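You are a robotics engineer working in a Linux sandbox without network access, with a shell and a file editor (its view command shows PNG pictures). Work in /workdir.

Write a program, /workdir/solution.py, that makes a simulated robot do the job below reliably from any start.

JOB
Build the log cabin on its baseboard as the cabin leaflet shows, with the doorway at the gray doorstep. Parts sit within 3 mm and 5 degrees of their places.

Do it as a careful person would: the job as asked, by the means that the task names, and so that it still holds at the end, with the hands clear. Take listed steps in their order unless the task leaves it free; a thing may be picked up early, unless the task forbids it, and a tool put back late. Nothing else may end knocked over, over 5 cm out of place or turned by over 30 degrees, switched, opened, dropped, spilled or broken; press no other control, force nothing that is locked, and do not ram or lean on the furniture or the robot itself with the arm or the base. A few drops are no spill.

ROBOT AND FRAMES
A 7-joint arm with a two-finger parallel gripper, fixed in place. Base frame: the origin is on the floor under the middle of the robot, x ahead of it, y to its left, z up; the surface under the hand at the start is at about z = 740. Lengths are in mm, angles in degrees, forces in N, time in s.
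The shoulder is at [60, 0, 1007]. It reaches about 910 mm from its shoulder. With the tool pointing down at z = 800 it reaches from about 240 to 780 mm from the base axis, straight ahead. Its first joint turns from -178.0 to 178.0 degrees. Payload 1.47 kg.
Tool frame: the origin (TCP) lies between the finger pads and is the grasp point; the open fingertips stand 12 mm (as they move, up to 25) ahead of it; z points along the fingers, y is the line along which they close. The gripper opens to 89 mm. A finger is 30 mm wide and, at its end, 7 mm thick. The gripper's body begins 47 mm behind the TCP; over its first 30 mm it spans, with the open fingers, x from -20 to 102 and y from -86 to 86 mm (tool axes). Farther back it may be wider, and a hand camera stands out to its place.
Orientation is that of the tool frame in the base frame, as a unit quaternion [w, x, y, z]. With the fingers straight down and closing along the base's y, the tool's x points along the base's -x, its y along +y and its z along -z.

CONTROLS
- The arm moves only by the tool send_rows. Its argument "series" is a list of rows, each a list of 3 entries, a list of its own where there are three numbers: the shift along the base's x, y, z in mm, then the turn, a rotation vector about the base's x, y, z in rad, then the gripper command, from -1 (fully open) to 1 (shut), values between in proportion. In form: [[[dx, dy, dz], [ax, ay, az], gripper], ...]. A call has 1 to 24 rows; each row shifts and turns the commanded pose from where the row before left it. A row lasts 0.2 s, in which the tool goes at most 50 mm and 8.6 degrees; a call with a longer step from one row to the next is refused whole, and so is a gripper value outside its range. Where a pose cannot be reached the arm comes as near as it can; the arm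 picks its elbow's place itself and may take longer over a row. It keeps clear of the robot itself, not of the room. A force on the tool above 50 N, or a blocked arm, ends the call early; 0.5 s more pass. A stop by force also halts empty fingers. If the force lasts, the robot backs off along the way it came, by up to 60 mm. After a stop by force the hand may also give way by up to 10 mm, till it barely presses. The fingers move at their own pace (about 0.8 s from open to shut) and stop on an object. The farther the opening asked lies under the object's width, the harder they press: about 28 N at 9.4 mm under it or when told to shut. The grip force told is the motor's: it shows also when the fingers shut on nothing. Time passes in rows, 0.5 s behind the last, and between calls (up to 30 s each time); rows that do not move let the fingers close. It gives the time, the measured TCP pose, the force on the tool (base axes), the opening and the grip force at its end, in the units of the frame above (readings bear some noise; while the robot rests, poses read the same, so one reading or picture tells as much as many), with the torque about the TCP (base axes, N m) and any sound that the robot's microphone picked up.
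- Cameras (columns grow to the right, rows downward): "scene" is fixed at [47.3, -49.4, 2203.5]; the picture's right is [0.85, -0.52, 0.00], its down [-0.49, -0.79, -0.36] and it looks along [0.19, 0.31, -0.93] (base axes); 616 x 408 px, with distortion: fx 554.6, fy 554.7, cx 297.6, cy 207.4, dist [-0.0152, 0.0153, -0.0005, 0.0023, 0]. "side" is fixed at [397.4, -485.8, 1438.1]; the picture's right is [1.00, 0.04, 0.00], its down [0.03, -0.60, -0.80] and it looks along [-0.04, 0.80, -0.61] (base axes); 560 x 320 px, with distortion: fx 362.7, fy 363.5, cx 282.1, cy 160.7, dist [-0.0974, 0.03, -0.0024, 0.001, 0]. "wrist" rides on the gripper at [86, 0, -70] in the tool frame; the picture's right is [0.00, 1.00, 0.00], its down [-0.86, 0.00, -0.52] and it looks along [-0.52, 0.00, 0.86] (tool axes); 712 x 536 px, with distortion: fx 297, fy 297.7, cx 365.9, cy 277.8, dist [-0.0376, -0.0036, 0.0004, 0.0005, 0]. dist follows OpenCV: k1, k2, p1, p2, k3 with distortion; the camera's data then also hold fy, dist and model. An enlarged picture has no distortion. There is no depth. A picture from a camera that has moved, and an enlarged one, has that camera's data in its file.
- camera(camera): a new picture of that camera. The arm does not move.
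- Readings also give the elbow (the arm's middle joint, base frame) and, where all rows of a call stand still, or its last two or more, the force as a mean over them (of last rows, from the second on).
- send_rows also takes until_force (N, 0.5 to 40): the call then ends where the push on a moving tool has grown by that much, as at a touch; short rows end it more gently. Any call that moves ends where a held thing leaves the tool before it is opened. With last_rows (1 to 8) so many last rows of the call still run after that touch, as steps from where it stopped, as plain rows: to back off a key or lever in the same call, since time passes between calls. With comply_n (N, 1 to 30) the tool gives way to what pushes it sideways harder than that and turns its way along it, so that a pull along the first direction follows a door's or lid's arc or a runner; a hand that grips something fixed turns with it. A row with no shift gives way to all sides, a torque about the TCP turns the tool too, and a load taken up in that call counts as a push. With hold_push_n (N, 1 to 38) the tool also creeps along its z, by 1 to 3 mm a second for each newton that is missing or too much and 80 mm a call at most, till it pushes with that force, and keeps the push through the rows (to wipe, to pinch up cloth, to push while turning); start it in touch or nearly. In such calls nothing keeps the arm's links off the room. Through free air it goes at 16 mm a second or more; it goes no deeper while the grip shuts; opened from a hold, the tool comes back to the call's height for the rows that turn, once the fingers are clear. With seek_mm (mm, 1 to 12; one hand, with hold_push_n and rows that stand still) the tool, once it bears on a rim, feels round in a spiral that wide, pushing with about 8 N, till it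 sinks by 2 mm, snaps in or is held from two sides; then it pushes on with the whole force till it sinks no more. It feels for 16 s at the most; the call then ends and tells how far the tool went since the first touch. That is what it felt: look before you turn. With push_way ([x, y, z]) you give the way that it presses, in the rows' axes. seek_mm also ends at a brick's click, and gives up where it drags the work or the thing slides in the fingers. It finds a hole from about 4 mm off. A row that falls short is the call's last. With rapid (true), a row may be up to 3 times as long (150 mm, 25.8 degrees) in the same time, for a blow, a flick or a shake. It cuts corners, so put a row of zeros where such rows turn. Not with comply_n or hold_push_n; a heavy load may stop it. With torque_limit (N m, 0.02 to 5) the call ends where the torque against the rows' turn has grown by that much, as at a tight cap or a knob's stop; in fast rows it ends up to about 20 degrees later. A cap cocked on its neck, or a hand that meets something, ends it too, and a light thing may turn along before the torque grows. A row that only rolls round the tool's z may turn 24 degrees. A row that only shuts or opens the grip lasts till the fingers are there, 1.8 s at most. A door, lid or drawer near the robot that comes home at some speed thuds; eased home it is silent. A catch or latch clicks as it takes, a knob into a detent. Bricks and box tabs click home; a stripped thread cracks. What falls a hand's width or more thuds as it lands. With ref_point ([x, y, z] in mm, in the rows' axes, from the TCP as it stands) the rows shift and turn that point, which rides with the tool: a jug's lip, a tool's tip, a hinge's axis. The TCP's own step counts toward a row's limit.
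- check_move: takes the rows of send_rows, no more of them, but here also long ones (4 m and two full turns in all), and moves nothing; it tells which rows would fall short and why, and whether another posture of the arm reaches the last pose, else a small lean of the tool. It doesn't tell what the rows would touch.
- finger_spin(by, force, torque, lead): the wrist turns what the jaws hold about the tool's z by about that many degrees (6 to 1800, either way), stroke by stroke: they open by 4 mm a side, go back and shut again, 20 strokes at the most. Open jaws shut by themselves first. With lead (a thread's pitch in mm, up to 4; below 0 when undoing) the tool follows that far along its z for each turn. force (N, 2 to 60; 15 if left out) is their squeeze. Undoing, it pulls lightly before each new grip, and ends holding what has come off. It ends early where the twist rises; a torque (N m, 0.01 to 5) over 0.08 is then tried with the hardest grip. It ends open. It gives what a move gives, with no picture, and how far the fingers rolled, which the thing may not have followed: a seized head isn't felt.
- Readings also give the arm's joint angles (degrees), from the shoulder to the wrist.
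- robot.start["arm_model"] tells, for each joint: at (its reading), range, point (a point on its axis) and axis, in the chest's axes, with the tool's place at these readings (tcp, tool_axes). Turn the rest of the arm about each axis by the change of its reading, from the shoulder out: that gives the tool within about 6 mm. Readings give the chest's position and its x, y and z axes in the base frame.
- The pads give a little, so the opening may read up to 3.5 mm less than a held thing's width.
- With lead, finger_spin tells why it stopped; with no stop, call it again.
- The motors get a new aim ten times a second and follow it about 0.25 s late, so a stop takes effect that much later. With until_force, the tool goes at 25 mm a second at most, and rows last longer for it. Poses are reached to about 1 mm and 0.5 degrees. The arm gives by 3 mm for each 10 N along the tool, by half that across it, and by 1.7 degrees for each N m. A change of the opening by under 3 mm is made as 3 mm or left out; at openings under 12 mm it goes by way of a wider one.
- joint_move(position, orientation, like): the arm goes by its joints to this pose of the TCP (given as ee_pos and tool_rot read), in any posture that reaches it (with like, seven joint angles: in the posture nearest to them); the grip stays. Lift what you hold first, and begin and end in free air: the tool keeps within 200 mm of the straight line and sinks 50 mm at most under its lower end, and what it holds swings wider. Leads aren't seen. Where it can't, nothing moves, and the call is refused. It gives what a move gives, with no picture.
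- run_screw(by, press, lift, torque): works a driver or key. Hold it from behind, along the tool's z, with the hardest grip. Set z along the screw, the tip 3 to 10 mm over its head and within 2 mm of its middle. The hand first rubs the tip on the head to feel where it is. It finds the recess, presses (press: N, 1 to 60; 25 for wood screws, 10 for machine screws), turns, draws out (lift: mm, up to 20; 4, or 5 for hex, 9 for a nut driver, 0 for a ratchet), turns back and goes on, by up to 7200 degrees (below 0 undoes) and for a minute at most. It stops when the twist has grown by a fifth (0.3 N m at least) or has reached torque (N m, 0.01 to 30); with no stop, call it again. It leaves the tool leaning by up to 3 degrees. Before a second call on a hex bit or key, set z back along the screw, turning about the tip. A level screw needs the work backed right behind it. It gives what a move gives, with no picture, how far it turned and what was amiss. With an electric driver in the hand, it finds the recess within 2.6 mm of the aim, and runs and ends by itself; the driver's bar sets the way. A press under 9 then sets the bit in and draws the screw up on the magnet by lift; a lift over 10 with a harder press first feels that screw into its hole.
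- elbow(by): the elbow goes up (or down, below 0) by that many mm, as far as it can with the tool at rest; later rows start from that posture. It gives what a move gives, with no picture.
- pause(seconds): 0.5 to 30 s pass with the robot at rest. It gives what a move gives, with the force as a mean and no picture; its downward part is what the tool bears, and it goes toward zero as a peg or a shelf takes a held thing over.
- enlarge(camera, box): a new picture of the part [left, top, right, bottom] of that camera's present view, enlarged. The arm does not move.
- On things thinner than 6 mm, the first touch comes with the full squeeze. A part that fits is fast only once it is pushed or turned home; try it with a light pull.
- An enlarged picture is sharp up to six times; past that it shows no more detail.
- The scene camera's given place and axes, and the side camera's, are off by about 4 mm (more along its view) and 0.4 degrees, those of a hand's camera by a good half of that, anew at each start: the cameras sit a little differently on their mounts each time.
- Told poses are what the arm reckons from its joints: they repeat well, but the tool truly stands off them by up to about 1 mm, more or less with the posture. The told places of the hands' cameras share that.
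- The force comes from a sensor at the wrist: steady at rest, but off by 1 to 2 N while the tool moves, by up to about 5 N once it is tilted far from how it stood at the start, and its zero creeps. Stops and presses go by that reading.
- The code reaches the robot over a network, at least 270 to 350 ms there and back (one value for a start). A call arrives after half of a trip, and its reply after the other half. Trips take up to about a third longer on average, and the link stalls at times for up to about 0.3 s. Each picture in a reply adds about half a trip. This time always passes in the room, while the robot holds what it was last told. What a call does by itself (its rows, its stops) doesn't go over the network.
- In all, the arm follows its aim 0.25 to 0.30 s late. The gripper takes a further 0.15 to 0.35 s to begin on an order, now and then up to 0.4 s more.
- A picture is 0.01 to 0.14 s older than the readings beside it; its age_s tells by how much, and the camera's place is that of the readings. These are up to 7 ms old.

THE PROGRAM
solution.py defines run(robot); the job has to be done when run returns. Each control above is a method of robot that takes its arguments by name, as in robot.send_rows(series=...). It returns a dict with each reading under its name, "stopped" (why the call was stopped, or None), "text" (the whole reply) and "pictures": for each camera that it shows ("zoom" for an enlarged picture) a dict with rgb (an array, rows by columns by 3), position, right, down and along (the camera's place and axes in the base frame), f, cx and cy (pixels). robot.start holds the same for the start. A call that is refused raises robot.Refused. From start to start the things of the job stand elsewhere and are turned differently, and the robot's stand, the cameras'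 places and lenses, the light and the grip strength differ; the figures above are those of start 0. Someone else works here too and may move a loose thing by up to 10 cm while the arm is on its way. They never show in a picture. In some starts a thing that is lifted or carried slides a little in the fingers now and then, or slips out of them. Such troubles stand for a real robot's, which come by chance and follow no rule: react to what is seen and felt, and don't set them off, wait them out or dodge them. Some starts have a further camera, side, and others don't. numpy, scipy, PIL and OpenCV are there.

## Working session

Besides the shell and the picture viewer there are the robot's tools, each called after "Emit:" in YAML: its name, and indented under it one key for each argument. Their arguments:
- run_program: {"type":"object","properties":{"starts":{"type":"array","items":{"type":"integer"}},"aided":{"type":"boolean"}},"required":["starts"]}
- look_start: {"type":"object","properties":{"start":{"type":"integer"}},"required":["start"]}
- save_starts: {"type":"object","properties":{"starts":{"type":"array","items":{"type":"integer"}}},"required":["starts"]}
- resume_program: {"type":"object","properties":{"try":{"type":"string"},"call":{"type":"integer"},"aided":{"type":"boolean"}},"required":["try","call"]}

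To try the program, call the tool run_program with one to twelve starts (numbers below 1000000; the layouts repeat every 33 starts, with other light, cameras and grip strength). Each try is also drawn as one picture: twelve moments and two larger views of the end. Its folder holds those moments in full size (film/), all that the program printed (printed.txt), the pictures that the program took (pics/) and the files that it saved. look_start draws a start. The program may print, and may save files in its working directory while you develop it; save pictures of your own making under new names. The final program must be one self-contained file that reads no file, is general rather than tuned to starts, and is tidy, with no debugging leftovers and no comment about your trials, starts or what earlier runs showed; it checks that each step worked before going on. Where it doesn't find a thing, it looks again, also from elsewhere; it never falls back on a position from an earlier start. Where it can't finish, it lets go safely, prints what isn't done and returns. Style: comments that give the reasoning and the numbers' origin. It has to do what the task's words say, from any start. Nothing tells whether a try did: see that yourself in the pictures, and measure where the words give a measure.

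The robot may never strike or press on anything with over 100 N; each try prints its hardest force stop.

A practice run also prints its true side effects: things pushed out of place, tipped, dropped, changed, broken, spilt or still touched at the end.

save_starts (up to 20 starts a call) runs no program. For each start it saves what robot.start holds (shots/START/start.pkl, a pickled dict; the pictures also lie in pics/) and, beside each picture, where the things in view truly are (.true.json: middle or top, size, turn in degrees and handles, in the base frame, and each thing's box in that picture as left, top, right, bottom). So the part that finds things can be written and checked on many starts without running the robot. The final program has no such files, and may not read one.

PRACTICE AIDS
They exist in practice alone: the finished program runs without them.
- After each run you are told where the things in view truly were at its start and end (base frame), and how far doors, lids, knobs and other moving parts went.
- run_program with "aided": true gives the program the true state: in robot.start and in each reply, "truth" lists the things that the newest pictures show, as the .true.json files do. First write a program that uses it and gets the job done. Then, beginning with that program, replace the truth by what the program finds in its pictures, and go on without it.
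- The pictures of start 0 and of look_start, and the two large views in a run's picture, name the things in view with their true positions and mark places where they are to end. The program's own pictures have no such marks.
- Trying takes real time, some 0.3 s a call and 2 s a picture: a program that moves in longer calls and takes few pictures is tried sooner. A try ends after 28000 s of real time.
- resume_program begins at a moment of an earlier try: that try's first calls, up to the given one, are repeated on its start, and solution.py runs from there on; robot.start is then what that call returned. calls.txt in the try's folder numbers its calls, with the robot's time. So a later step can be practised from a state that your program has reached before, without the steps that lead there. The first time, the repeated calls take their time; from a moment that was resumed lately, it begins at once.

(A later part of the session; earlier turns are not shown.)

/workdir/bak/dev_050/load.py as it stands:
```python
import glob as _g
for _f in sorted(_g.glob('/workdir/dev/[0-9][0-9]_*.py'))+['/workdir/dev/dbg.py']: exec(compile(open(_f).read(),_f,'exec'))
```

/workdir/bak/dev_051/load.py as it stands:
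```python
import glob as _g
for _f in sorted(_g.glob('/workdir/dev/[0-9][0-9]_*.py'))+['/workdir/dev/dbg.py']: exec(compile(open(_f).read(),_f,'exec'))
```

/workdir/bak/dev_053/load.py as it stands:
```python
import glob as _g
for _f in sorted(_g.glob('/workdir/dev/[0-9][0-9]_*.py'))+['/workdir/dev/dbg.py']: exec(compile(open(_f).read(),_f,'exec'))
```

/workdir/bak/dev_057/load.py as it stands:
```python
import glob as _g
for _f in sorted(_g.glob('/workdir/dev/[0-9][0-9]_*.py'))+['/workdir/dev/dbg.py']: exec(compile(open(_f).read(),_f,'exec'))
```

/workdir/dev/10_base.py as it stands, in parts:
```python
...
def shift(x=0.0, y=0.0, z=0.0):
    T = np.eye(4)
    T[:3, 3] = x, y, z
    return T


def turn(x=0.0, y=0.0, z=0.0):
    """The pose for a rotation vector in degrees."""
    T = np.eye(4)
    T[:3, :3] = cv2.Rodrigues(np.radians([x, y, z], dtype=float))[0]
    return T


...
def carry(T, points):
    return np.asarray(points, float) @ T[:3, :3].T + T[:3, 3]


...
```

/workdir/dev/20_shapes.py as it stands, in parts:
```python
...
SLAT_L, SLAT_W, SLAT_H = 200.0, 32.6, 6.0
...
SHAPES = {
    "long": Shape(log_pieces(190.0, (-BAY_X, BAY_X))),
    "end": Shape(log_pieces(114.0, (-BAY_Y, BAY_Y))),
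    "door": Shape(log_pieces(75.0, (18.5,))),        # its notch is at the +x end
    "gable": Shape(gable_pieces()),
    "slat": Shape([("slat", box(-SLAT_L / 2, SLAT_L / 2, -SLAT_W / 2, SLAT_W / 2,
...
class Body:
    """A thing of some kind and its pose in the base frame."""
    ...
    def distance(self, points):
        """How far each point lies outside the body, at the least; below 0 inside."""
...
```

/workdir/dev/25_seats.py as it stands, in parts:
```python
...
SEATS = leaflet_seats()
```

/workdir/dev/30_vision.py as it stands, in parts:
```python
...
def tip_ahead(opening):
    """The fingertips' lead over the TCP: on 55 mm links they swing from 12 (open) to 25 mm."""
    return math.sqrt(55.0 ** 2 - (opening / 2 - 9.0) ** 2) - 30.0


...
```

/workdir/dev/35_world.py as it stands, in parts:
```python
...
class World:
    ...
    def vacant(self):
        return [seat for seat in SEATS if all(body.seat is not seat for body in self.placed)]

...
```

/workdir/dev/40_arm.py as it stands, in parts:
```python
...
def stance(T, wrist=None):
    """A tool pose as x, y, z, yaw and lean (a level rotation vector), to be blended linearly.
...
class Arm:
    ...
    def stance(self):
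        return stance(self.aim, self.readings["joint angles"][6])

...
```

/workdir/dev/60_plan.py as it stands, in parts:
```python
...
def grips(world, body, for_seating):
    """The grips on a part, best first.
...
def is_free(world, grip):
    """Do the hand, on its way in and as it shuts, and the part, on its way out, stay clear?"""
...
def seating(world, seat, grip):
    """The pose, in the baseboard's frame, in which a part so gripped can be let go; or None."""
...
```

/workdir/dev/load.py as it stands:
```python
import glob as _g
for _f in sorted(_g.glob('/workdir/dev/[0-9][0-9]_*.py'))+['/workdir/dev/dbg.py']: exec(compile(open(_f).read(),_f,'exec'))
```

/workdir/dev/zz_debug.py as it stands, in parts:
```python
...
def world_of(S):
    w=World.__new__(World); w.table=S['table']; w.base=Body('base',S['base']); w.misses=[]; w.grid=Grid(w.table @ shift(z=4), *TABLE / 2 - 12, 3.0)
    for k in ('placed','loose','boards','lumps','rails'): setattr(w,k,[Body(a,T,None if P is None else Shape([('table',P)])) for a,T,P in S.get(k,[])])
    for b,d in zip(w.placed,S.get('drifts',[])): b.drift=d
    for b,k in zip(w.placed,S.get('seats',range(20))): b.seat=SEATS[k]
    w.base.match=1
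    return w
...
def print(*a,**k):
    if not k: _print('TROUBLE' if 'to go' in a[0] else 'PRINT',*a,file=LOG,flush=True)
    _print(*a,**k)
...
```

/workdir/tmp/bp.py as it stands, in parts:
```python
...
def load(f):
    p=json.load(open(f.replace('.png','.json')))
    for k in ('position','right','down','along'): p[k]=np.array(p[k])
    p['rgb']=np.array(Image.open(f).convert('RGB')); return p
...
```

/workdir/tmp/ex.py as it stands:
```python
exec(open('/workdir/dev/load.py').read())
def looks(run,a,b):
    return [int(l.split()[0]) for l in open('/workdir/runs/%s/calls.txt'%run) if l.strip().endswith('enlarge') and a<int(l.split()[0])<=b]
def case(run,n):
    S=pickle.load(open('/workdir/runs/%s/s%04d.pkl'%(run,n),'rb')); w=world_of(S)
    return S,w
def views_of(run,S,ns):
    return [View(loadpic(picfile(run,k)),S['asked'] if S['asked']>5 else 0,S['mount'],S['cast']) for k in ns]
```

View /workdir/tmp/a.png

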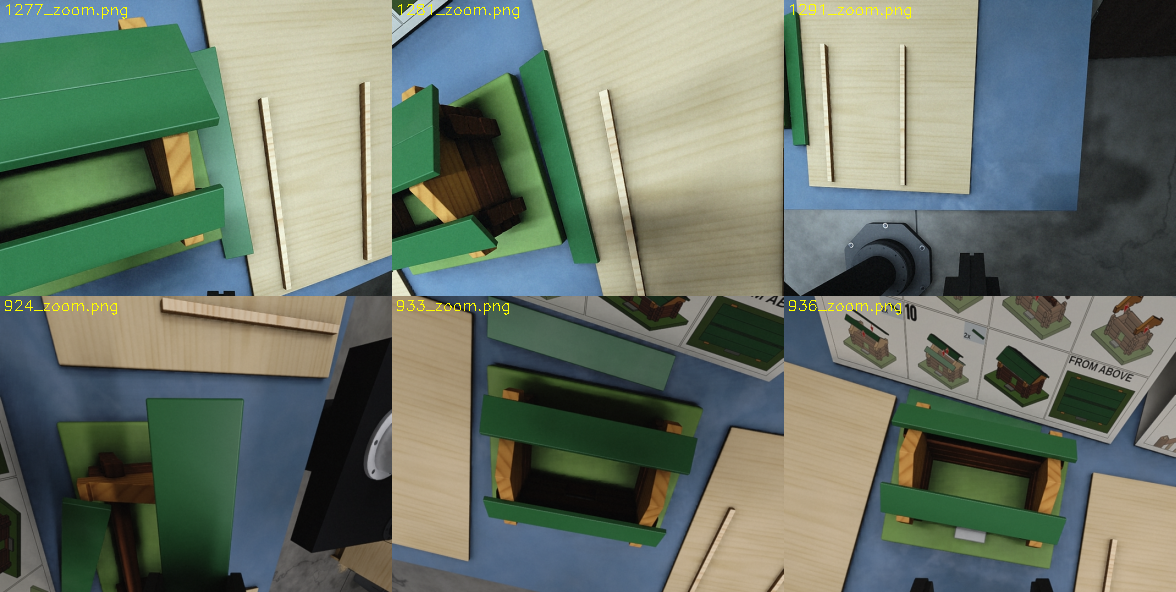

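```bash
cd /workdir; cat > tmp/t3.py <<'E'
exec(open('/workdir/tmp/ex.py').read())
def fing(o):
    tip,half=tip_ahead(o),o/2
    return np.array([(0,side*(half+sh*(7+0.42*back)),tip-back) for side in (-1,1) for sh in np.linspace(0,1,30) for back in np.arange(0,10,0.3)])
edge = shift(y=SLAT_W / 2, z=-SLAT_H / 2)
for seat,others in ((SEATS[-1],SEATS[-3:-1]),(SEATS[-2],SEATS[-4:-3])):
  print(seat.name); others=[Body('slat',s.T) for s in others]
  for rise in (1.5,-0.5,-1.5):
    for h in ((2,3,4,5,6) if seat is SEATS[-1] else (2,)):
      row=[]
      for less in (7,10,13,17,21):
        e=seat.T @ shift(0, 2+0.58*(h-2) + less / 3, h) @ edge @ turn(x=-less) @ inv(edge)
        T=e@shift(z=-3+rise)@turn(x=180)@shift(z=-tip_ahead(32.6))
        row.append([round(float(min(q.distance(carry(T,fing(o))).min() for o in (33,37,42))),1) for q in others]+[round(float(others[-1].distance(carry(e,SHAPES['slat'].at)).min()),1)])
      print(' rise',rise,'h',h,row)
E
python3 tmp/t3.py; cat > tmp/t5.py <<'E'
exec(open('/workdir/tmp/ex.py').read())
import glob
for d in sorted(glob.glob('runs/05[57]_start*')):
    out=[]
    for f in sorted(glob.glob(d+'/s0*.pkl')):
        S=pickle.load(open(f,'rb'))
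        if len(S['placed'])==18:
            w=world_of(S); bs=[x for x in w.loose if x.kind=='slat']
            g=next((g for g in grips(w,bs[0],True) if is_free(w,g)),None) if bs else None
            p=g and seating(w,w.vacant[0],g)
            if p is not None:
                T=w.base.T@p@inv(g.hold)
                print(d[-3:],[(7,10,13,17,21,26,31,36)[k] for k,e in enumerate(w.vacant[0].entries) if np.allclose(e[:3,3],p[:3,3])],round(stance(T)[3]-stance(g.T)[3]),end=' | ')
            break
E
python3 tmp/t5.py
```

```text
upper front roof slat
 rise 1.5 h 2 [[1.9, 1.4, 2.7], [3.6, 1.3, 2.2], [5.4, 1.4, 1.7], [7.6, 1.6, 1.1], [9.9, 2.3, 1.0]]
 rise 1.5 h 3 [[2.8, 2.1, 3.3], [4.6, 2.1, 2.8], [6.3, 2.1, 2.3], [8.5, 2.4, 1.7], [10.8, 3.3, 2.0]]
 rise 1.5 h 4 [[3.8, 2.9, 3.9], [5.5, 2.9, 3.4], [7.2, 2.9, 2.9], [9.4, 3.1, 2.2], [11.6, 4.3, 2.5]]
 rise 1.5 h 5 [[4.7, 3.7, 4.5], [6.4, 3.6, 4.0], [8.1, 3.7, 3.5], [10.3, 4.1, 2.8], [12.5, 5.3, 3.2]]
 rise 1.5 h 6 [[5.7, 4.4, 5.0], [7.4, 4.4, 4.5], [9.0, 4.5, 4.0], [11.2, 5.1, 3.8], [13.4, 6.3, 4.2]]
 rise -0.5 h 2 [[0.1, -0.1, 2.7], [1.9, -0.1, 2.2], [3.7, -0.1, 1.7], [6.0, 0.1, 1.1], [8.3, 0.7, 1.0]]
 rise -0.5 h 3 [[1.0, 0.7, 3.3], [2.8, 0.7, 2.8], [4.6, 0.7, 2.3], [6.9, 0.9, 1.7], [9.2, 1.7, 2.0]]
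 rise -0.5 h 4 [[2.0, 1.5, 3.9], [3.8, 1.5, 3.4], [5.5, 1.5, 2.9], [7.8, 1.8, 2.2], [10.1, 2.7, 2.5]]
 rise -0.5 h 5 [[2.9, 2.2, 4.5], [4.7, 2.2, 4.0], [6.5, 2.3, 3.5], [8.7, 2.6, 2.8], [11.0, 3.7, 3.2]]
 rise -0.5 h 6 [[3.9, 3.0, 5.0], [5.6, 3.0, 4.5], [7.4, 3.1, 4.0], [9.6, 3.6, 3.8], [11.8, 4.7, 4.2]]
 rise -1.5 h 2 [[-0.8, -0.7, 2.7], [1.0, -0.8, 2.2], [2.9, -0.8, 1.7], [5.2, -0.6, 1.1], [7.5, -0.1, 1.0]]
 rise -1.5 h 3 [[0.1, -0.0, 3.3], [2.0, 0.0, 2.8], [3.8, 0.0, 2.3], [6.1, 0.2, 1.7], [8.4, 0.9, 2.0]]
 rise -1.5 h 4 [[1.1, 0.7, 3.9], [2.9, 0.7, 3.4], [4.7, 0.9, 2.9], [7.0, 1.0, 2.2], [9.3, 1.9, 2.5]]
 rise -1.5 h 5 [[2.0, 1.5, 4.5], [3.8, 1.5, 4.0], [5.6, 1.6, 3.5], [7.9, 1.9, 2.8], [10.2, 2.9, 3.2]]
 rise -1.5 h 6 [[3.0, 2.3, 5.0], [4.8, 2.3, 4.5], [6.5, 2.3, 4.0], [8.8, 2.9, 3.8], [11.1, 3.9, 4.2]]
upper back roof slat
 rise 1.5 h 2 [[1.9, 4.6], [3.6, 5.8], [5.4, 7.2], [7.6, 9.1], [9.9, 11.2]]
 rise -0.5 h 2 [[0.1, 4.6], [1.9, 5.8], [3.7, 7.2], [6.0, 9.1], [8.3, 11.2]]
 rise -1.5 h 2 [[-0.8, 4.6], [1.0, 5.8], [2.9, 7.2], [5.2, 9.1], [7.5, 11.2]]
124 [10] 2 | 125 [7] 0 | 126 [13] 4 | 127 [7] 177 | 128 [7] 179 | 129 [7] -4 | 130 [13] 4 | 131 [13] 3 | 132 [7] 164 | 133 [7] 181 | 134 [7] 175 | 135 [7] -3 | 136 [7] 4 | 137 [7] -4 | 139 [7] 164 | 140 [7] 176 | 141 [7] 174 | 142 [7] 179 | 143 [7] 183 | 144 [7] 180 | 145 [7] 184 | 146 [17] 2 | 
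```

```bash
cd /workdir; wc -l dev/*.py; cat dev/10_base.py dev/20_shapes.py dev/25_seats.py
```

```text
    87 dev/10_base.py
   218 dev/20_shapes.py
    51 dev/25_seats.py
   251 dev/30_vision.py
   540 dev/35_world.py
   180 dev/40_arm.py
   277 dev/50_scout.py
   299 dev/60_plan.py
   388 dev/70_build.py
    37 dev/dbg.py
    20 dev/e1.py
    34 dev/e2.py
    34 dev/e3.py
    20 dev/e4.py
    19 dev/e5.py
    23 dev/e6.py
    55 dev/e7.py
     2 dev/load.py
    46 dev/xlib.py
   123 dev/zz_debug.py
  2704 total
"""Builds the log cabin of the leaflet on its baseboard.

The hand's camera maps the table, and each part's pose is found by fitting a
model of its edges to pictures. A part that lies on its side is first turned
upright. Just above its seat the held part and the cabin are measured in one
picture, so that the errors of the camera's mount and of the arm cancel. Each
part is looked at again once it is let go. Lengths are in mm, angles in degrees.
"""
import collections
import contextlib
import copy
import functools
import itertools
import math

import cv2
import numpy as np
from numpy.linalg import inv
from scipy.ndimage import map_coordinates
from scipy.spatial import ConvexHull
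from scipy.spatial.transform import Rotation


# ---------------------------------------------------------------- geometry

UP = np.array([0.0, 0.0, 1.0])


def unit(v):
    v = np.asarray(v, float)
    return v / np.linalg.norm(v, axis=-1, keepdims=True).clip(1e-12)


def wrap(angle):
    return (angle + 180.0) % 360.0 - 180.0


def heading(v):
    return math.degrees(math.atan2(v[1], v[0]))


def level(angle):
    """The level unit vector with that heading."""
    return np.array([math.cos(math.radians(angle)), math.sin(math.radians(angle)), 0.0])


def shift(x=0.0, y=0.0, z=0.0):
    T = np.eye(4)
    T[:3, 3] = x, y, z
    return T


def turn(x=0.0, y=0.0, z=0.0):
    """The pose for a rotation vector in degrees."""
    T = np.eye(4)
    T[:3, :3] = cv2.Rodrigues(np.radians([x, y, z], dtype=float))[0]
    return T


def frame(axes, origin):
    T = shift(*origin)
    T[:3, :3] = axes
    return T


def carry(T, points):
    return np.asarray(points, float) @ T[:3, :3].T + T[:3, 3]


def twist(T):
    """Shift and rotation vector (degrees) of a pose, as six numbers."""
    return np.r_[T[:3, 3], Rotation.from_matrix(T[:3, :3]).as_rotvec(degrees=True)]


def untwist(v):
    return shift(*v[:3]) @ turn(*v[3:])


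def blend(a, b, share):
    """The pose that lies that share of the way from a to b."""
    return a @ untwist(share * twist(inv(a) @ b))


def angle_between(a, b):
    return math.degrees(math.acos(float(np.clip(unit(a) @ unit(b), -1, 1))))


# ---------------------------------------------------------------- the parts
# All sizes were measured in enlarged pictures of the parts. A part's x runs
# along it and its z points up when it stands as in the cabin.

LOG_W, LOG_H = 14.4, 19.5          # section of a log
LOG_ROUND = 3.4                    # radius of the section's corners
CHAMFER = 0.8                      # on the ends and on the notches' shoulders
NOTCH_W, NOTCH_D = 15.8, LOG_H / 4
BAY_X, BAY_Y = 76.0, 38.0          # the walls' middles on the baseboard
BASE_H = 21.2                      # the baseboard's thickness
GABLE_L, GABLE_W, GABLE_H = 134.0, 14.4, 51.2
EAVE_X, EAVE_Z = 58.3, 17.3        # the corner where a gable's slope meets its lip
SLOPE = 30.0
BOARD_H = 9.0                      # the two boards on which the parts are laid out
RAIL_H, RAIL_X = 8.0, 65.0         # the two square rails under the slats, and where they cross them
SLAT_L, SLAT_W, SLAT_H = 200.0, 32.6, 6.0


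class Shape:
    """A rigid thing made of convex pieces, each given as (paint, corners)."""

    def __init__(self, pieces):
        self.paints = [paint for paint, _ in pieces]
        self.corners = [np.array(c, float) for _, c in pieces]
        self.points = np.vstack(self.corners)
        self.low, self.high = self.points.min(0), self.points.max(0)
        hulls = [ConvexHull(c) for c in self.corners]
        self.planes = [np.unique(h.equations.round(5), axis=0) for h in hulls]
        # For keeping clear of it, pieces that lie in one row count as one solid.
        lanes = {}
        for paint, corners in zip(self.paints, self.corners):
            lanes.setdefault((paint, round(corners[:, 1].mean())), []).extend(corners)
        self.solids = [np.unique(ConvexHull(c).equations.round(5), axis=0) for c in lanes.values()]
        rows = [row for k, hull in enumerate(hulls) for row in self._edge_samples(k, hull)]
        self.at, self.tangent, self.side_a, self.side_b, self.span, self.piece = (
            np.array(column) for column in zip(*rows))

    def contains(self, points):
        return np.any([(points @ planes[:, :3].T + planes[:, 3]).max(1) < 0
                       for planes in self.planes], axis=0)

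    def core(self):
        """Points that fill the shape, one for each 8 cubic mm."""
        lines = [np.arange(a + 1 + (b - a) % 2 / 2, b, 2.0) for a, b in zip(self.low, self.high)]
        points = np.stack(np.meshgrid(*lines), -1).reshape(-1, 3)
        return points[self.contains(points)]

    @property
    def weight(self):
        """The middle of its weight."""
        return self.core.mean(0)

    def _edge_samples(self, k, hull, step=2.5):
        for face, (corners, neighbours) in enumerate(zip(hull.simplices, hull.neighbors)):
            for opposite, other in enumerate(neighbours):
                a, b = hull.equations[face, :3], hull.equations[other, :3]
                if other < face or a @ b > 0.9999:
                    continue
                p, q = hull.points[np.delete(corners, opposite)]
                length = np.linalg.norm(q - p)
                count = max(1, round(length / step))
                for point in p + np.outer((np.arange(count) + 0.5) / count, q - p):
                    # Where two pieces of one paint join, the picture shows no edge.
                    if not any((planes[:, :3] @ point + planes[:, 3]).max() < 0.02
                               for j, planes in enumerate(self.planes)
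                               if j != k and self.paints[j] == self.paints[k]):
                        yield point, (q - p) / length, a, b, length / count, k


def box(x0, x1, y0, y1, z0, z1):
    return list(itertools.product((x0, x1), (y0, y1), (z0, z1)))


def log_section(inset=0.0):
    arc = np.radians([0, 30, 60, 90])
    return [(sy * (LOG_W / 2 - LOG_ROUND + (LOG_ROUND - inset) * math.cos(a)),
             sz * (LOG_H / 2 - LOG_ROUND + (LOG_ROUND - inset) * math.sin(a)))
            for sy in (-1, 1) for sz in (-1, 1) for a in arc]


def log_pieces(length, notches, y=0.0, sill=False):
    """A log; a sill is a log's upper half."""
    floor = 0.0 if sill else -LOG_H
    cuts = [-length / 2] + [n + s * NOTCH_W / 2 for n in notches for s in (-1, 1)] + [length / 2]
    pieces = [[(x, y + sy, max(sz, floor))
               for x, inset in ((a, CHAMFER), (a + CHAMFER, 0), (b - CHAMFER, 0), (b, CHAMFER))
               for sy, sz in log_section(inset)] for a, b in zip(cuts[::2], cuts[1::2])]
    neck = NOTCH_W / 2 + CHAMFER
    pieces += [box(n - neck, n + neck, y - LOG_W / 2, y + LOG_W / 2, max(-NOTCH_D, floor), NOTCH_D)
               for n in notches]
    return [("log", corners) for corners in pieces]


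def gable_pieces():
    """The origin lies half a log's height over the foot, as for the logs."""
    inner, outer, end = BAY_Y - NOTCH_W / 2, BAY_Y + NOTCH_W / 2, GABLE_L / 2
    outlines = [[(-EAVE_X, NOTCH_D), (EAVE_X, NOTCH_D), (EAVE_X, EAVE_Z), (0, GABLE_H),
                 (-EAVE_X, EAVE_Z)], [(-inner, 0), (inner, 0), (inner, NOTCH_D), (-inner, NOTCH_D)]]
    for s in (-1, 1):
        lip = [(EAVE_X, 0), (end, 0), (end, 19.4), (61.3, 22.0), (EAVE_X, EAVE_Z)]
        foot = [(outer, 0), (EAVE_X, 0), (EAVE_X, NOTCH_D), (outer, NOTCH_D)]
        outlines += [[(s * x, z) for x, z in outline] for outline in (lip, foot)]
    return [("gable", [(x, s * GABLE_W / 2, z - LOG_H / 2) for x, z in outline for s in (-1, 1)])
            for outline in outlines]


SHAPES = {
    "long": Shape(log_pieces(190.0, (-BAY_X, BAY_X))),
    "end": Shape(log_pieces(114.0, (-BAY_Y, BAY_Y))),
    "door": Shape(log_pieces(75.0, (18.5,))),        # its notch is at the +x end
    "gable": Shape(gable_pieces()),
    "slat": Shape([("slat", box(-SLAT_L / 2, SLAT_L / 2, -SLAT_W / 2, SLAT_W / 2,
                                -SLAT_H / 2, SLAT_H / 2))]),
    # The rails' stretch under one slat; the slats are laid out 57 mm apart.
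    "rails": Shape([("board", box(-29, 29, y - RAIL_H / 2, y + RAIL_H / 2, 0, RAIL_H))
                    for y in (-RAIL_X, RAIL_X)]),
    "board": Shape([("board", box(-145, 145, -159.5, 159.5, 0, BOARD_H))]),
    # The baseboard's origin lies between its two sills; the doorstep is toward -y.
    "base": Shape([("base", box(-121.8, 121.8, -91.8, 75.6, -BASE_H, -1.5)
                    + box(-118.8, 118.8, -88.8, 72.6, -BASE_H, 0)),
                   ("step", box(-21.2, 21.2, -71.2, -48.8, 0, 5.7))]
                  + log_pieces(190.0, (-BAY_X, BAY_X), -BAY_Y, sill=True)
                  + log_pieces(190.0, (-BAY_X, BAY_X), BAY_Y, sill=True)),
}
NAMES = {"long": "long log", "end": "end log", "door": "doorway log", "gable": "gable",
         "slat": "roof slat"}


class Body:
    """A thing of some kind and its pose in the base frame."""

    def __init__(self, kind, T, shape=None):
        self.kind, self.shape, self.T = kind, shape or SHAPES[kind], T
        self.aloft = False         # in the hand it casts no shadow on its own outline
        self.match = 0.0           # share of its outline that the last fit found in the pictures
        self.spill = 0.0           # share of it beyond which the pictures still show its paint
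        self.seat = None           # its place in the cabin, once it is built in
        self.drift = np.zeros(3)   # how far it was seen off that, in the baseboard's axes
        self.error = 0.0           # the same, as a share of the tolerance

    @property
    def T(self):
        return self._T

    @T.setter
    def T(self, T):
        self._T, self.points = T, carry(T, self.shape.points)
        self.low, self.high = self.points.min(0), self.points.max(0)

    @property
    def name(self):
        return NAMES[self.kind]

    @property
    def middle(self):
        return carry(self.T, (self.shape.low + self.shape.high) / 2)

    @property
    def size(self):
        return self.shape.high - self.shape.low

    @property
    def resting(self):
        """The quarter turns about x that bring the body's z nearest to upright."""
        return max((turn(x=angle) for angle in (0, 90, 180, 270)), key=lambda Q: (self.T @ Q)[2, 2])

    @property
    def upright(self):
        return abs(self.resting[2, 2]) > 0.5

    def laid_on(self, height):
        """The pose in which it would lie here as now, but flat on ground of that height."""
        lying = self.T @ self.resting
        under = carry(inv(self.resting), self.shape.points)[:, 2].min()
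        return (shift(*lying[:2, 3], height - under) @ turn(z=heading(lying[:3, 0]))
                @ inv(self.resting))

    def near(self, other, gap):
        """A rough test: may the two be within that gap?"""
        spans = np.linalg.norm(self.size) + np.linalg.norm(other.size)
        return np.linalg.norm(self.middle - other.middle) < spans / 2 + gap

    def overlap(self, other):
        """The volume that the two bodies would have to share."""
        return 8.0 * other.shape.contains(carry(inv(other.T) @ self.T, self.shape.core)).sum()

    def distance(self, points):
        """How far each point lies outside the body, at the least; below 0 inside."""
        local = carry(inv(self.T), points)
        found = np.maximum(local - self.shape.high, self.shape.low - local).max(-1)
        close = found < 25
        found[close] = np.min([(local[close] @ planes[:, :3].T + planes[:, 3]).max(-1, initial=-99)
                               for planes in self.shape.solids], axis=0)
        return found

    def hits(self, eye, targets, short=0.3):
        """For each target, the piece (or -1) that the sight line meets `short` mm before it."""
        back = inv(self.T)
        eye, targets = carry(back, eye), carry(back, targets)
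        rays = targets - eye
        ends = 1 - short / np.linalg.norm(rays, axis=1)
        first, found = ends.copy(), np.full(len(targets), -1)
        with np.errstate(divide="ignore", invalid="ignore"):
            cuts = (np.array([self.shape.low, self.shape.high])[:, None] - eye) / rays
            near = np.flatnonzero(cuts.min(0).max(1) < np.minimum(cuts.max(0).min(1), ends))
            for k, planes in enumerate(self.shape.planes if len(near) else ()):
                # The pieces are shrunk a little, or an edge would hide itself.
                gap = planes[:, :3] @ eye + planes[:, 3] + 0.08
                rate = rays[near] @ planes[:, :3].T
                cut = -gap / rate
                enter = np.where(rate < 0, cut, 0).max(1)
                leave = np.where(rate >= 0, cut, np.inf).min(1)
                met = (enter < leave) & (enter < first[near])
                first[near[met]], found[near[met]] = enter[met], k
        return found



# ---------------------------------------------------------------- the cabin

HALF_TURNS = [np.eye(4), turn(x=180), turn(z=180), turn(y=180)]
# The turns that leave a part alike.
TWINS = {"long": HALF_TURNS, "end": HALF_TURNS, "slat": HALF_TURNS,
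         "door": HALF_TURNS[:2], "gable": HALF_TURNS[::2]}


class Seat:
    """A part's place in the cabin, as a pose in the baseboard's frame."""

    def __init__(self, name, kind, T):
        self.name, self.kind, self.T = name, kind, T
        self.entries = [T]         # the poses in which the part may be let go
        if kind == "slat":
            # Square to the back slope the hand would be out of reach, and its lower finger would
            # land on the slat below. So a slat is let go less steep than the roof and 3 mm over
            # it, and then slides down to its stop. The farther off the cabin stands, the less steep
            # it has to be, and the farther up: as it tips onto the slope, its lower edge drifts
            # by a third of a millimetre for each degree, and must not come down on top of the stop.
            edge = shift(y=SLAT_W / 2, z=-SLAT_H / 2)
            self.entries = [T @ shift(0, 2.6 + less / 3, 3.0) @ edge @ turn(x=-less) @ inv(edge)
                            for less in (7, 10, 13, 17, 21, 26, 31, 36)]


def leaflet_seats():
    """The cabin leaflet's steps 2 to 10. Each course lies half a log over the one before."""
    seats = []
    for course in range(1, 8):
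        z = course * LOG_H / 2
        sides = (("left", -1), ("right", 1))
        if course % 2:
            kind = "end" if course < 7 else "gable"
            parts = [(side, kind, shift(s * BAY_X, 0, z) @ turn(z=90)) for side, s in sides]
        else:
            parts = [("back", "long", shift(0, BAY_Y, z))]
            parts += [("front", "long", shift(0, -BAY_Y, z))] if course == 6 else [
                (side, "door", shift(s * (BAY_X - 18.5), -BAY_Y, z) @ turn(z=90 - s * 90))
                for side, s in sides]
        seats += [Seat(f"{side} {NAMES[kind]} of course {course}", kind, T)
                  for side, kind, T in parts]
    eave = shift(0, -EAVE_X, 3 * LOG_H + EAVE_Z) @ turn(x=SLOPE)
    return seats + [Seat(f"{row} {side} roof slat", "slat",
                         turn(z=yaw) @ eave @ shift(y=(k + 0.5) * SLAT_W, z=SLAT_H / 2))
                    for k, row in enumerate(("lower", "upper"))
                    for side, yaw in (("back", 180), ("front", 0))]


SEATS = leaflet_seats()
```

```bash
cd /workdir; cat dev/60_plan.py
```

```text
# ---------------------------------------------------------------- grips and ways

HOVER = 50.0                       # the hand comes to a part, and leaves it, straight over this way
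APPROACH = 36.0                    # from so high a part is lowered into its seat: nearly two logs
FINGER_W = 30.0
PUSH_GAP = 6.0                     # so far behind a part the fingers come down to push it
OVERHANG = 2.5                     # how far past a ledge the middle of a part's weight is let go


class Grip:
    """A way to take a part across its section, and the opening to come with."""

    def __init__(self, body, tool, hold, width, opening):
        self.body, self.width, self.opening = body, width, opening
        self.tool = tool           # the tool's pose in the part's frame
        self.hold = hold           # the part's pose in the tool frame, once the pads have shut

    @property
    def T(self):
        return self.body.T @ self.tool


def grips(world, body, for_seating):
    """The grips on a part, best first.

    For seating, the pads lie flat on the part, and its end (a doorway log's notched one) lies
    45 to 97 mm ahead, where the camera measures it well.
    """
    half = body.size[0] / 2
    best = {"door": -13.0}.get(body.kind, max(0.0, half - 88))
    stations = [best + s * gap for gap in (0, 5, 10, 18, 30, 45, 62, 80) for s in (-1, 1)][1:]
    rises = {"slat": (1.5, 2.5), "gable": (13.0, 22.0)}.get(body.kind, (2.5, 6.0, 10.5))
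    if not body.upright:
        rises = (2.5, 6.0)
        if body.kind == "gable":                               # foot to apex, or foot to lip
            rises, stations = (2.5, 6.0, 10.5), (0, -7, 7, -half - 1, half + 1)
    pitches = (0, -10, 10, -20, 20) if for_seating else (0, -15, 15, -30, 30, -45, 45)
    rolls = (0,) if for_seating else (0, -10, 10, -20, 20)
    if not for_seating and abs((body.T @ body.resting)[2, 1]) > 0.4:
        rolls += (-40, 40)                                     # it leans, so the pads must turn it
    spares = (12.0, 6.0) if body.match > 0.55 else (20.0, 12.0, 6.0)
    # A doorway log is short enough to be taken by its ends too.
    flips = (0, 180, 90, 270) if body.kind == "door" and not for_seating else (0, 180)
    options = itertools.product(flips, stations, rises, pitches, rolls, spares)

    def cost(option):
        flip, along, rise, pitch, roll, spare = option
        return (abs(along - best) / 20 + rises.index(rise) + abs(pitch) / 15 + abs(roll) / 5
                + 1.5 * spares.index(spare) + wrists[flip] / 200 + flip % 180 / 20
                + 6 * failures[flip, along])

    frames = {flip: body.resting @ turn(z=flip) for flip in flips}
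    wrists = {flip: abs(wrap(heading((body.T @ F)[:3, 0]) - bearing(body.middle)))
              for flip, F in frames.items()}
    # Where a grip has failed, something unseen may be in the way.
    failures = {(flip, along): sum(math.dist(carry(body.T @ F, [along, 0, 0])[:2], miss[:2, 3]) < 25
                                   for miss in world.misses)
                for flip, F in frames.items() for along in stations}
    sections = {}
    for flip, along, rise, pitch, roll, spare in sorted(options, key=cost):
        if abs(along) > (13 if flip % 180 else half + 1) or for_seating and (
                not 45 <= half - along <= 97 or body.kind == "door" and flip):
            continue
        if (flip, along) not in sections:
            points = carry(inv(frames[flip]), body.shape.at)
            across = points[abs(points[:, 0] - along) < 15, 1]
            sections[flip, along] = across.min(), across.max(), points[:, 2].min()
        low, high, under = sections[flip, along]
        # `rise` is the height of the fingertips' lowest corner over the part's underside.
        height = under + rise + 15 * abs(math.sin(math.radians(pitch))) \
            + (high - low) / 2 * abs(math.sin(math.radians(roll)))
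        tips = frames[flip] @ shift(along, (low + high) / 2, height)
        hand = turn(y=pitch) @ turn(x=180) @ shift(z=-tip_ahead(high - low))
        tool = tips @ turn(x=roll) @ hand
        # Each pad has to reach 3 mm down a side of the part.
        x, y, z = carry(inv(tool), body.shape.at).T
        pinched = y[(abs(x) < 14) & (z < tip_ahead(high - low) - 3)]
        if min(pinched.max(initial=0), -pinched.min(initial=0)) > (high - low) / 2 - 2:
            # Rolled pads may or may not turn the part with them, so half of the roll is assumed.
            yield Grip(body, tool, inv(tips @ turn(x=roll / 2) @ hand), high - low,
                       min(FULL_OPEN, high - low + spare + 0.4 * abs(roll)))


def is_free(world, grip):
    """Do the hand, on its way in and as it shuts, and the part, on its way out, stay clear?"""
    body, hand = grip.body, hand_points(round(grip.opening))
    way = [grip.T @ shift(z=-back) for back in (0, 12, 28, HOVER)]
    return (all(world.clearance(carry(T, hand), (), 2) >= 1.3 for T in way)
            and world.clearance(carry(grip.T, hand_points(round(grip.width))), [body], 2) >= 1.3
            and all(world.clearance(carry(T @ inv(grip.tool), body.shape.at[::4]), [body], 2) > 0
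                    for T in way[1:])
            and max(strain(way[0]), strain(way[-1])) < 0.95
            and all(abs(twist(inv(miss) @ grip.T)).max() > 8 for miss in world.misses))


def any_grip(world, body):
    options = grips(world, body, for_seating=False)
    return next((grip for grip in options if is_free(world, grip)), None)


def is_near(world, body, seat):
    """Does the part lie in its seat, or a slat at least in line with it?"""
    offs = [twist(inv(world.base.T @ seat.T @ twin) @ body.T) for twin in TWINS[seat.kind]]
    limits = [30 if seat.kind == "slat" else 4, 4, 4, 10, 5, 5]
    return any((abs(off) < limits).all() for off in offs)


def seating(world, seat, grip):
    """The pose, in the baseboard's frame, in which a part so gripped can be let go; or None."""
    hand = hand_points(round(grip.width + 8))
    for entry in seat.entries:
        over = shift(*APPROACH * (world.base.T @ entry)[:3, 2])
        poses = [entry @ twin for twin in TWINS[seat.kind]]
        tools = [(world.base.T @ pose @ inv(grip.hold), pose) for pose in poses]
        for T, pose in sorted(tools, key=lambda pair: strain(pair[0])):
            if T[2, 2] < -0.7 and max(strain(T), strain(over @ T)) < 0.95 and all(
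                    world.clearance(carry(T @ shift(z=-back), hand), [grip.body], 2) > 0.4
                    for back in (0, 10, 25)):
                return pose
    return None


def free_spots(world, body):
    """Poses in which the part would lie as now, but level, clear of all and easy to reach."""
    under = carry(inv(body.resting), body.shape.points)[:, 2].min()
    spots = carry(world.table, [(u, v, 0) for u in range(-560, 561, 20)
                                for v in range(60 - int(TABLE[1] / 2), 61, 20)])
    spots = [spot for spot in spots if not world.behind_cabin(spot)]
    for spot in sorted(spots, key=lambda p: abs(radius(p) - 480) + math.dist(p, body.middle) / 4):
        for swing in (0, 180, 90, -90):
            T = (shift(*spot[:2], world.ground(spot[None])[0] - under)
                 @ turn(z=heading(world.table[:3, 0]) + swing) @ inv(body.resting))
            points = carry(T, body.shape.at[::4])
            if np.ptp(world.ground(points)) == 0 and world.has_room(points, 22.0, body):
                # An upright part is to go to its seat from there, by one of the best grips.
                best = itertools.islice(grips(world, Body(body.kind, T), for_seating=True), 12)
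                if not body.upright or any(is_free(world, grip) for grip in best):
                    yield T


def ledge_spots(world, body):
    """Poses on the boards' edges from which a lying part rolls off once it is let go.

    The 9 mm drop gives a log a quarter turn; a gable, whose foot is to overhang, stays leaning
    on the edge.
    """
    lying = inv(body.resting)
    low = carry(lying, body.shape.points).min(0)
    weight = carry(lying, body.shape.weight)
    spots = []
    for board, yaw, flip in itertools.product(world.boards, (0, 90, 180, 270), (0, 180)):
        pose = turn(z=flip) @ shift(0, -weight[1], -low[2]) @ lying
        if body.kind != "gable" or pose[1, 2] > 0:
            half = abs(carry(turn(z=yaw), board.shape.high))
            reach = half[0] + 0.6 * low[0]
            for along in np.arange(-reach, reach, 15.0):
                edge = board.T @ turn(z=yaw) @ shift(along, -half[1] - OVERHANG, BOARD_H)
                beyond = max(0.0, abs(along) - low[0] + 5 - half[0])   # past the board's corner
                spots.append((abs(radius(edge[:3, 3]) - 480) + 15 * beyond, edge, pose))
    for _, edge, pose in sorted(spots, key=lambda spot: spot[0]):
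        points = carry(pose, body.shape.at[::4])
        swept = carry(edge, np.vstack([points, points - [0, 16, 5], points - [0, 32, 5]]))
        if not (world.inset(swept) > 10 and world.has_room(swept, 12.0, body)):
            continue
        way = righting(edge @ pose) if body.kind == "gable" else ()
        if all(strain(T) < 0.8 and world.clearance(carry(T, hand_points(0)), (), 2) > 1.3
               for T in way):
            yield edge @ pose


def pushing(*frames):
    """Tool poses that have the shut fingers' narrow side at each frame, facing along its x."""
    ways = [[T @ shift(-FINGER_W / 2, 0, tip_ahead(0)) @ upright_hand(yaw) for T in frames]
            for yaw in (0, 180)]
    return min(ways, key=lambda way: max(map(strain, way)))


def righting(T):
    """The way on which the shut fingers stand up a gable that was let go on a ledge.

    As the gable rises round the ledge, its foot's upper edge goes from 25 mm before the ledge
    and 13 mm up, first inward and then steeply down. The fingers follow that edge, which would
    jam if it had to slide along them.
    """
    weight = carry(T, SHAPES["gable"].weight) - (GABLE_W / 2 + BOARD_H) * UP
    ledge = shift(*weight) @ turn(z=heading(T[:3, 2])) @ shift(x=OVERHANG)
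    return pushing(*(ledge @ shift(-gap, 0, height)
                     for gap, height in ((40, 10), (19, 9.5), (16, 2.5), (13, 2.5))))


def nudges(world, body, seat, past):
    """The ways on which the shut fingers push a gable or slat along to its seat, or so far past.

    Across the roof a slat goes with the gables, so these are held to less than half the tolerance.
    """
    error = (body.T - world.base.T @ seat.T)[:3, 3]
    gables = [(other, 2.0, 0) for other in SEATS if other.kind == "gable"]
    jobs = {"gable": [(seat, 1.3, past)], "slat": gables + [(seat, 1.6, past)]}
    for pushed, limit, beyond in jobs.get(seat.kind, ()):
        place = world.base.T @ pushed.T
        off = error @ place[:3, 0]
        if abs(off) > limit:
            end = (shift(*place[:3, 3]) @ turn(z=heading(-off * place[:3, 0]))
                   @ shift(SHAPES[pushed.kind].low[0], 0, -4))
            yield pushing(end @ shift(x=-abs(off) - PUSH_GAP), end @ shift(x=beyond))


def pushes(body):
    """Headings, and tool poses from which the shut fingers could push a part that way."""
    for lean, aside, rise, yaw, way in itertools.product(
            (0, -20, 20), (0, -4, 4), (3.0, 10.5), (90, -90, 0, 180), (90, 270, 0, 180)):
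        ahead = heading(body.T[:3, 0]) + way
        points = carry(turn(z=-ahead) @ body.T, body.shape.at)
        tail = points[points[:, 0] < points[:, 0].min() + (8 if way % 180 else 3)]
        behind = PUSH_GAP + (7 if yaw % 180 else FINGER_W / 2)
        if rise < np.ptp(tail[:, 2]) - 2.8:
            tips = shift(tail[:, 0].min() - behind, tail[:, 1].mean() + aside,
                         tail[:, 2].min() + rise)
            yield ahead, (turn(z=ahead) @ tips @ turn(x=lean) @ shift(z=tip_ahead(0))
                          @ upright_hand(yaw))


def drags(body):
    """Headings, and tool poses from which the shut fingers could come down on a part to drag it."""
    top = shift(*body.middle[:2], body.points[:, 2].max() + 4) @ turn(z=heading(body.T[:3, 0]))
    ways = [90, 270] + [way + slant for slant in (0, -6, 6, -15, 15, -35, 35) for way in (0, 180)]
    for lean, station, yaw, way in itertools.product(
            (0, -12, 12, -24, 24), (0, -0.25, 0.25, -0.45, 0.45), (0, 180), ways):
        yield heading(body.T[:3, 0]) + way, (top @ shift(x=station * body.size[0]) @ turn(x=lean)
                                             @ shift(z=tip_ahead(0)) @ upright_hand(yaw))


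def hindrance(world, body):
    """The built-in part that has to come off again if another has fallen where walls shut it in."""
    def frees(parts):
        rest = copy.copy(world)
        rest.placed = [other for other in world.placed if other not in parts]
        return any_grip(rest, body) is not None

    if body not in world.strays or not (world.on_base(body) or frees(world.placed)):
        return None
    loosest = [other for other in world.topmost[::-1] if any_grip(world, other)]
    return max(loosest, key=lambda other: frees([other]), default=None)


def freeing(world, body, anyhow=False):
    """How the shut fingers move a hemmed-in part: whether they drag, and from where to where.

    They go as far as it takes for a grip or else, off the baseboard, to where it has more room.
    When nothing else is left to try, they move it anyhow, as it may then come to lie better.
    """
    here, leaning = body.T, (body.T @ body.resting)[2, 2] < 0.99
    # A sample of the grips is enough, and one that is found so has some room to spare.
    sample = list(grips(world, body, for_seating=False))
    sample = sample[::1 + len(sample) // 400]

    @functools.lru_cache(None)
    def outcome(ahead, distance):
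        """None if the part can't go so far; else 1000 if it can be gripped there, or its room."""
        points = carry(turn(z=-ahead) @ here, body.shape.at)
        points = points[points[:, 2] > points[:, 2].min() + 3]
        if world.raised(body):                 # only its nose can run into something
            points = points[points[:, 0] > points[:, 0].max() - 10]
        gaps = [world.clearance(carry(turn(z=ahead) @ shift(x=gone), points), [body], 2)
                for gone in range(0, distance + 1, 5)]
        # The part may brush along what it lies against, and along the table's edge.
        insets = [world.inset(body.middle + gone * level(ahead)) for gone in (0, distance)]
        if min(gaps) < min(0.0, gaps[0]) - 1.5 or insets[1] < min(40.0, insets[0] - 1):
            return None
        body.T = shift(*distance * level(ahead)) @ here
        poses, ground, worth = [body.T], world.ground(body.points), world.room_round(body)
        if leaning and np.ptp(ground) == 0:    # it may have dropped off what propped it up
            poses.append(body.laid_on(ground[0]))
        if any(is_free(world, grip) for body.T in poses for grip in sample):
            worth = 1000
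        body.T = here
        return worth

    room = world.room_round(body)
    best = room - 10 if anyhow else 999 if world.on_base(body) else room + 2, None
    ways = [(False, PUSH_GAP + 3, *way) for way in pushes(body)]
    ways += [(True, 0, *way) for way in drags(body) if not world.raised(body)]
    for drag, slack, ahead, start in ways:
        if strain(start) > 0.9 or any(
                world.clearance(carry(start @ shift(z=-back), hand_points(0)), (), 2) < 1
                for back in (0, 20, HOVER)):
            continue
        for distance in (10, 20, 30, 45, 60, 80, 100, 120, 140):
            end = shift(*(distance + slack) * level(ahead)) @ start
            if (strain(end) > 0.9 or world.clearance(carry(end, hand_points(0)), [body], 2) < 0
                    or outcome(ahead, distance) is None):
                break
            if outcome(ahead, distance) > best[0]:
                best = outcome(ahead, distance), (drag, start, end)
            if best[0] == 1000:
                return best[1]
    return best[1]
```

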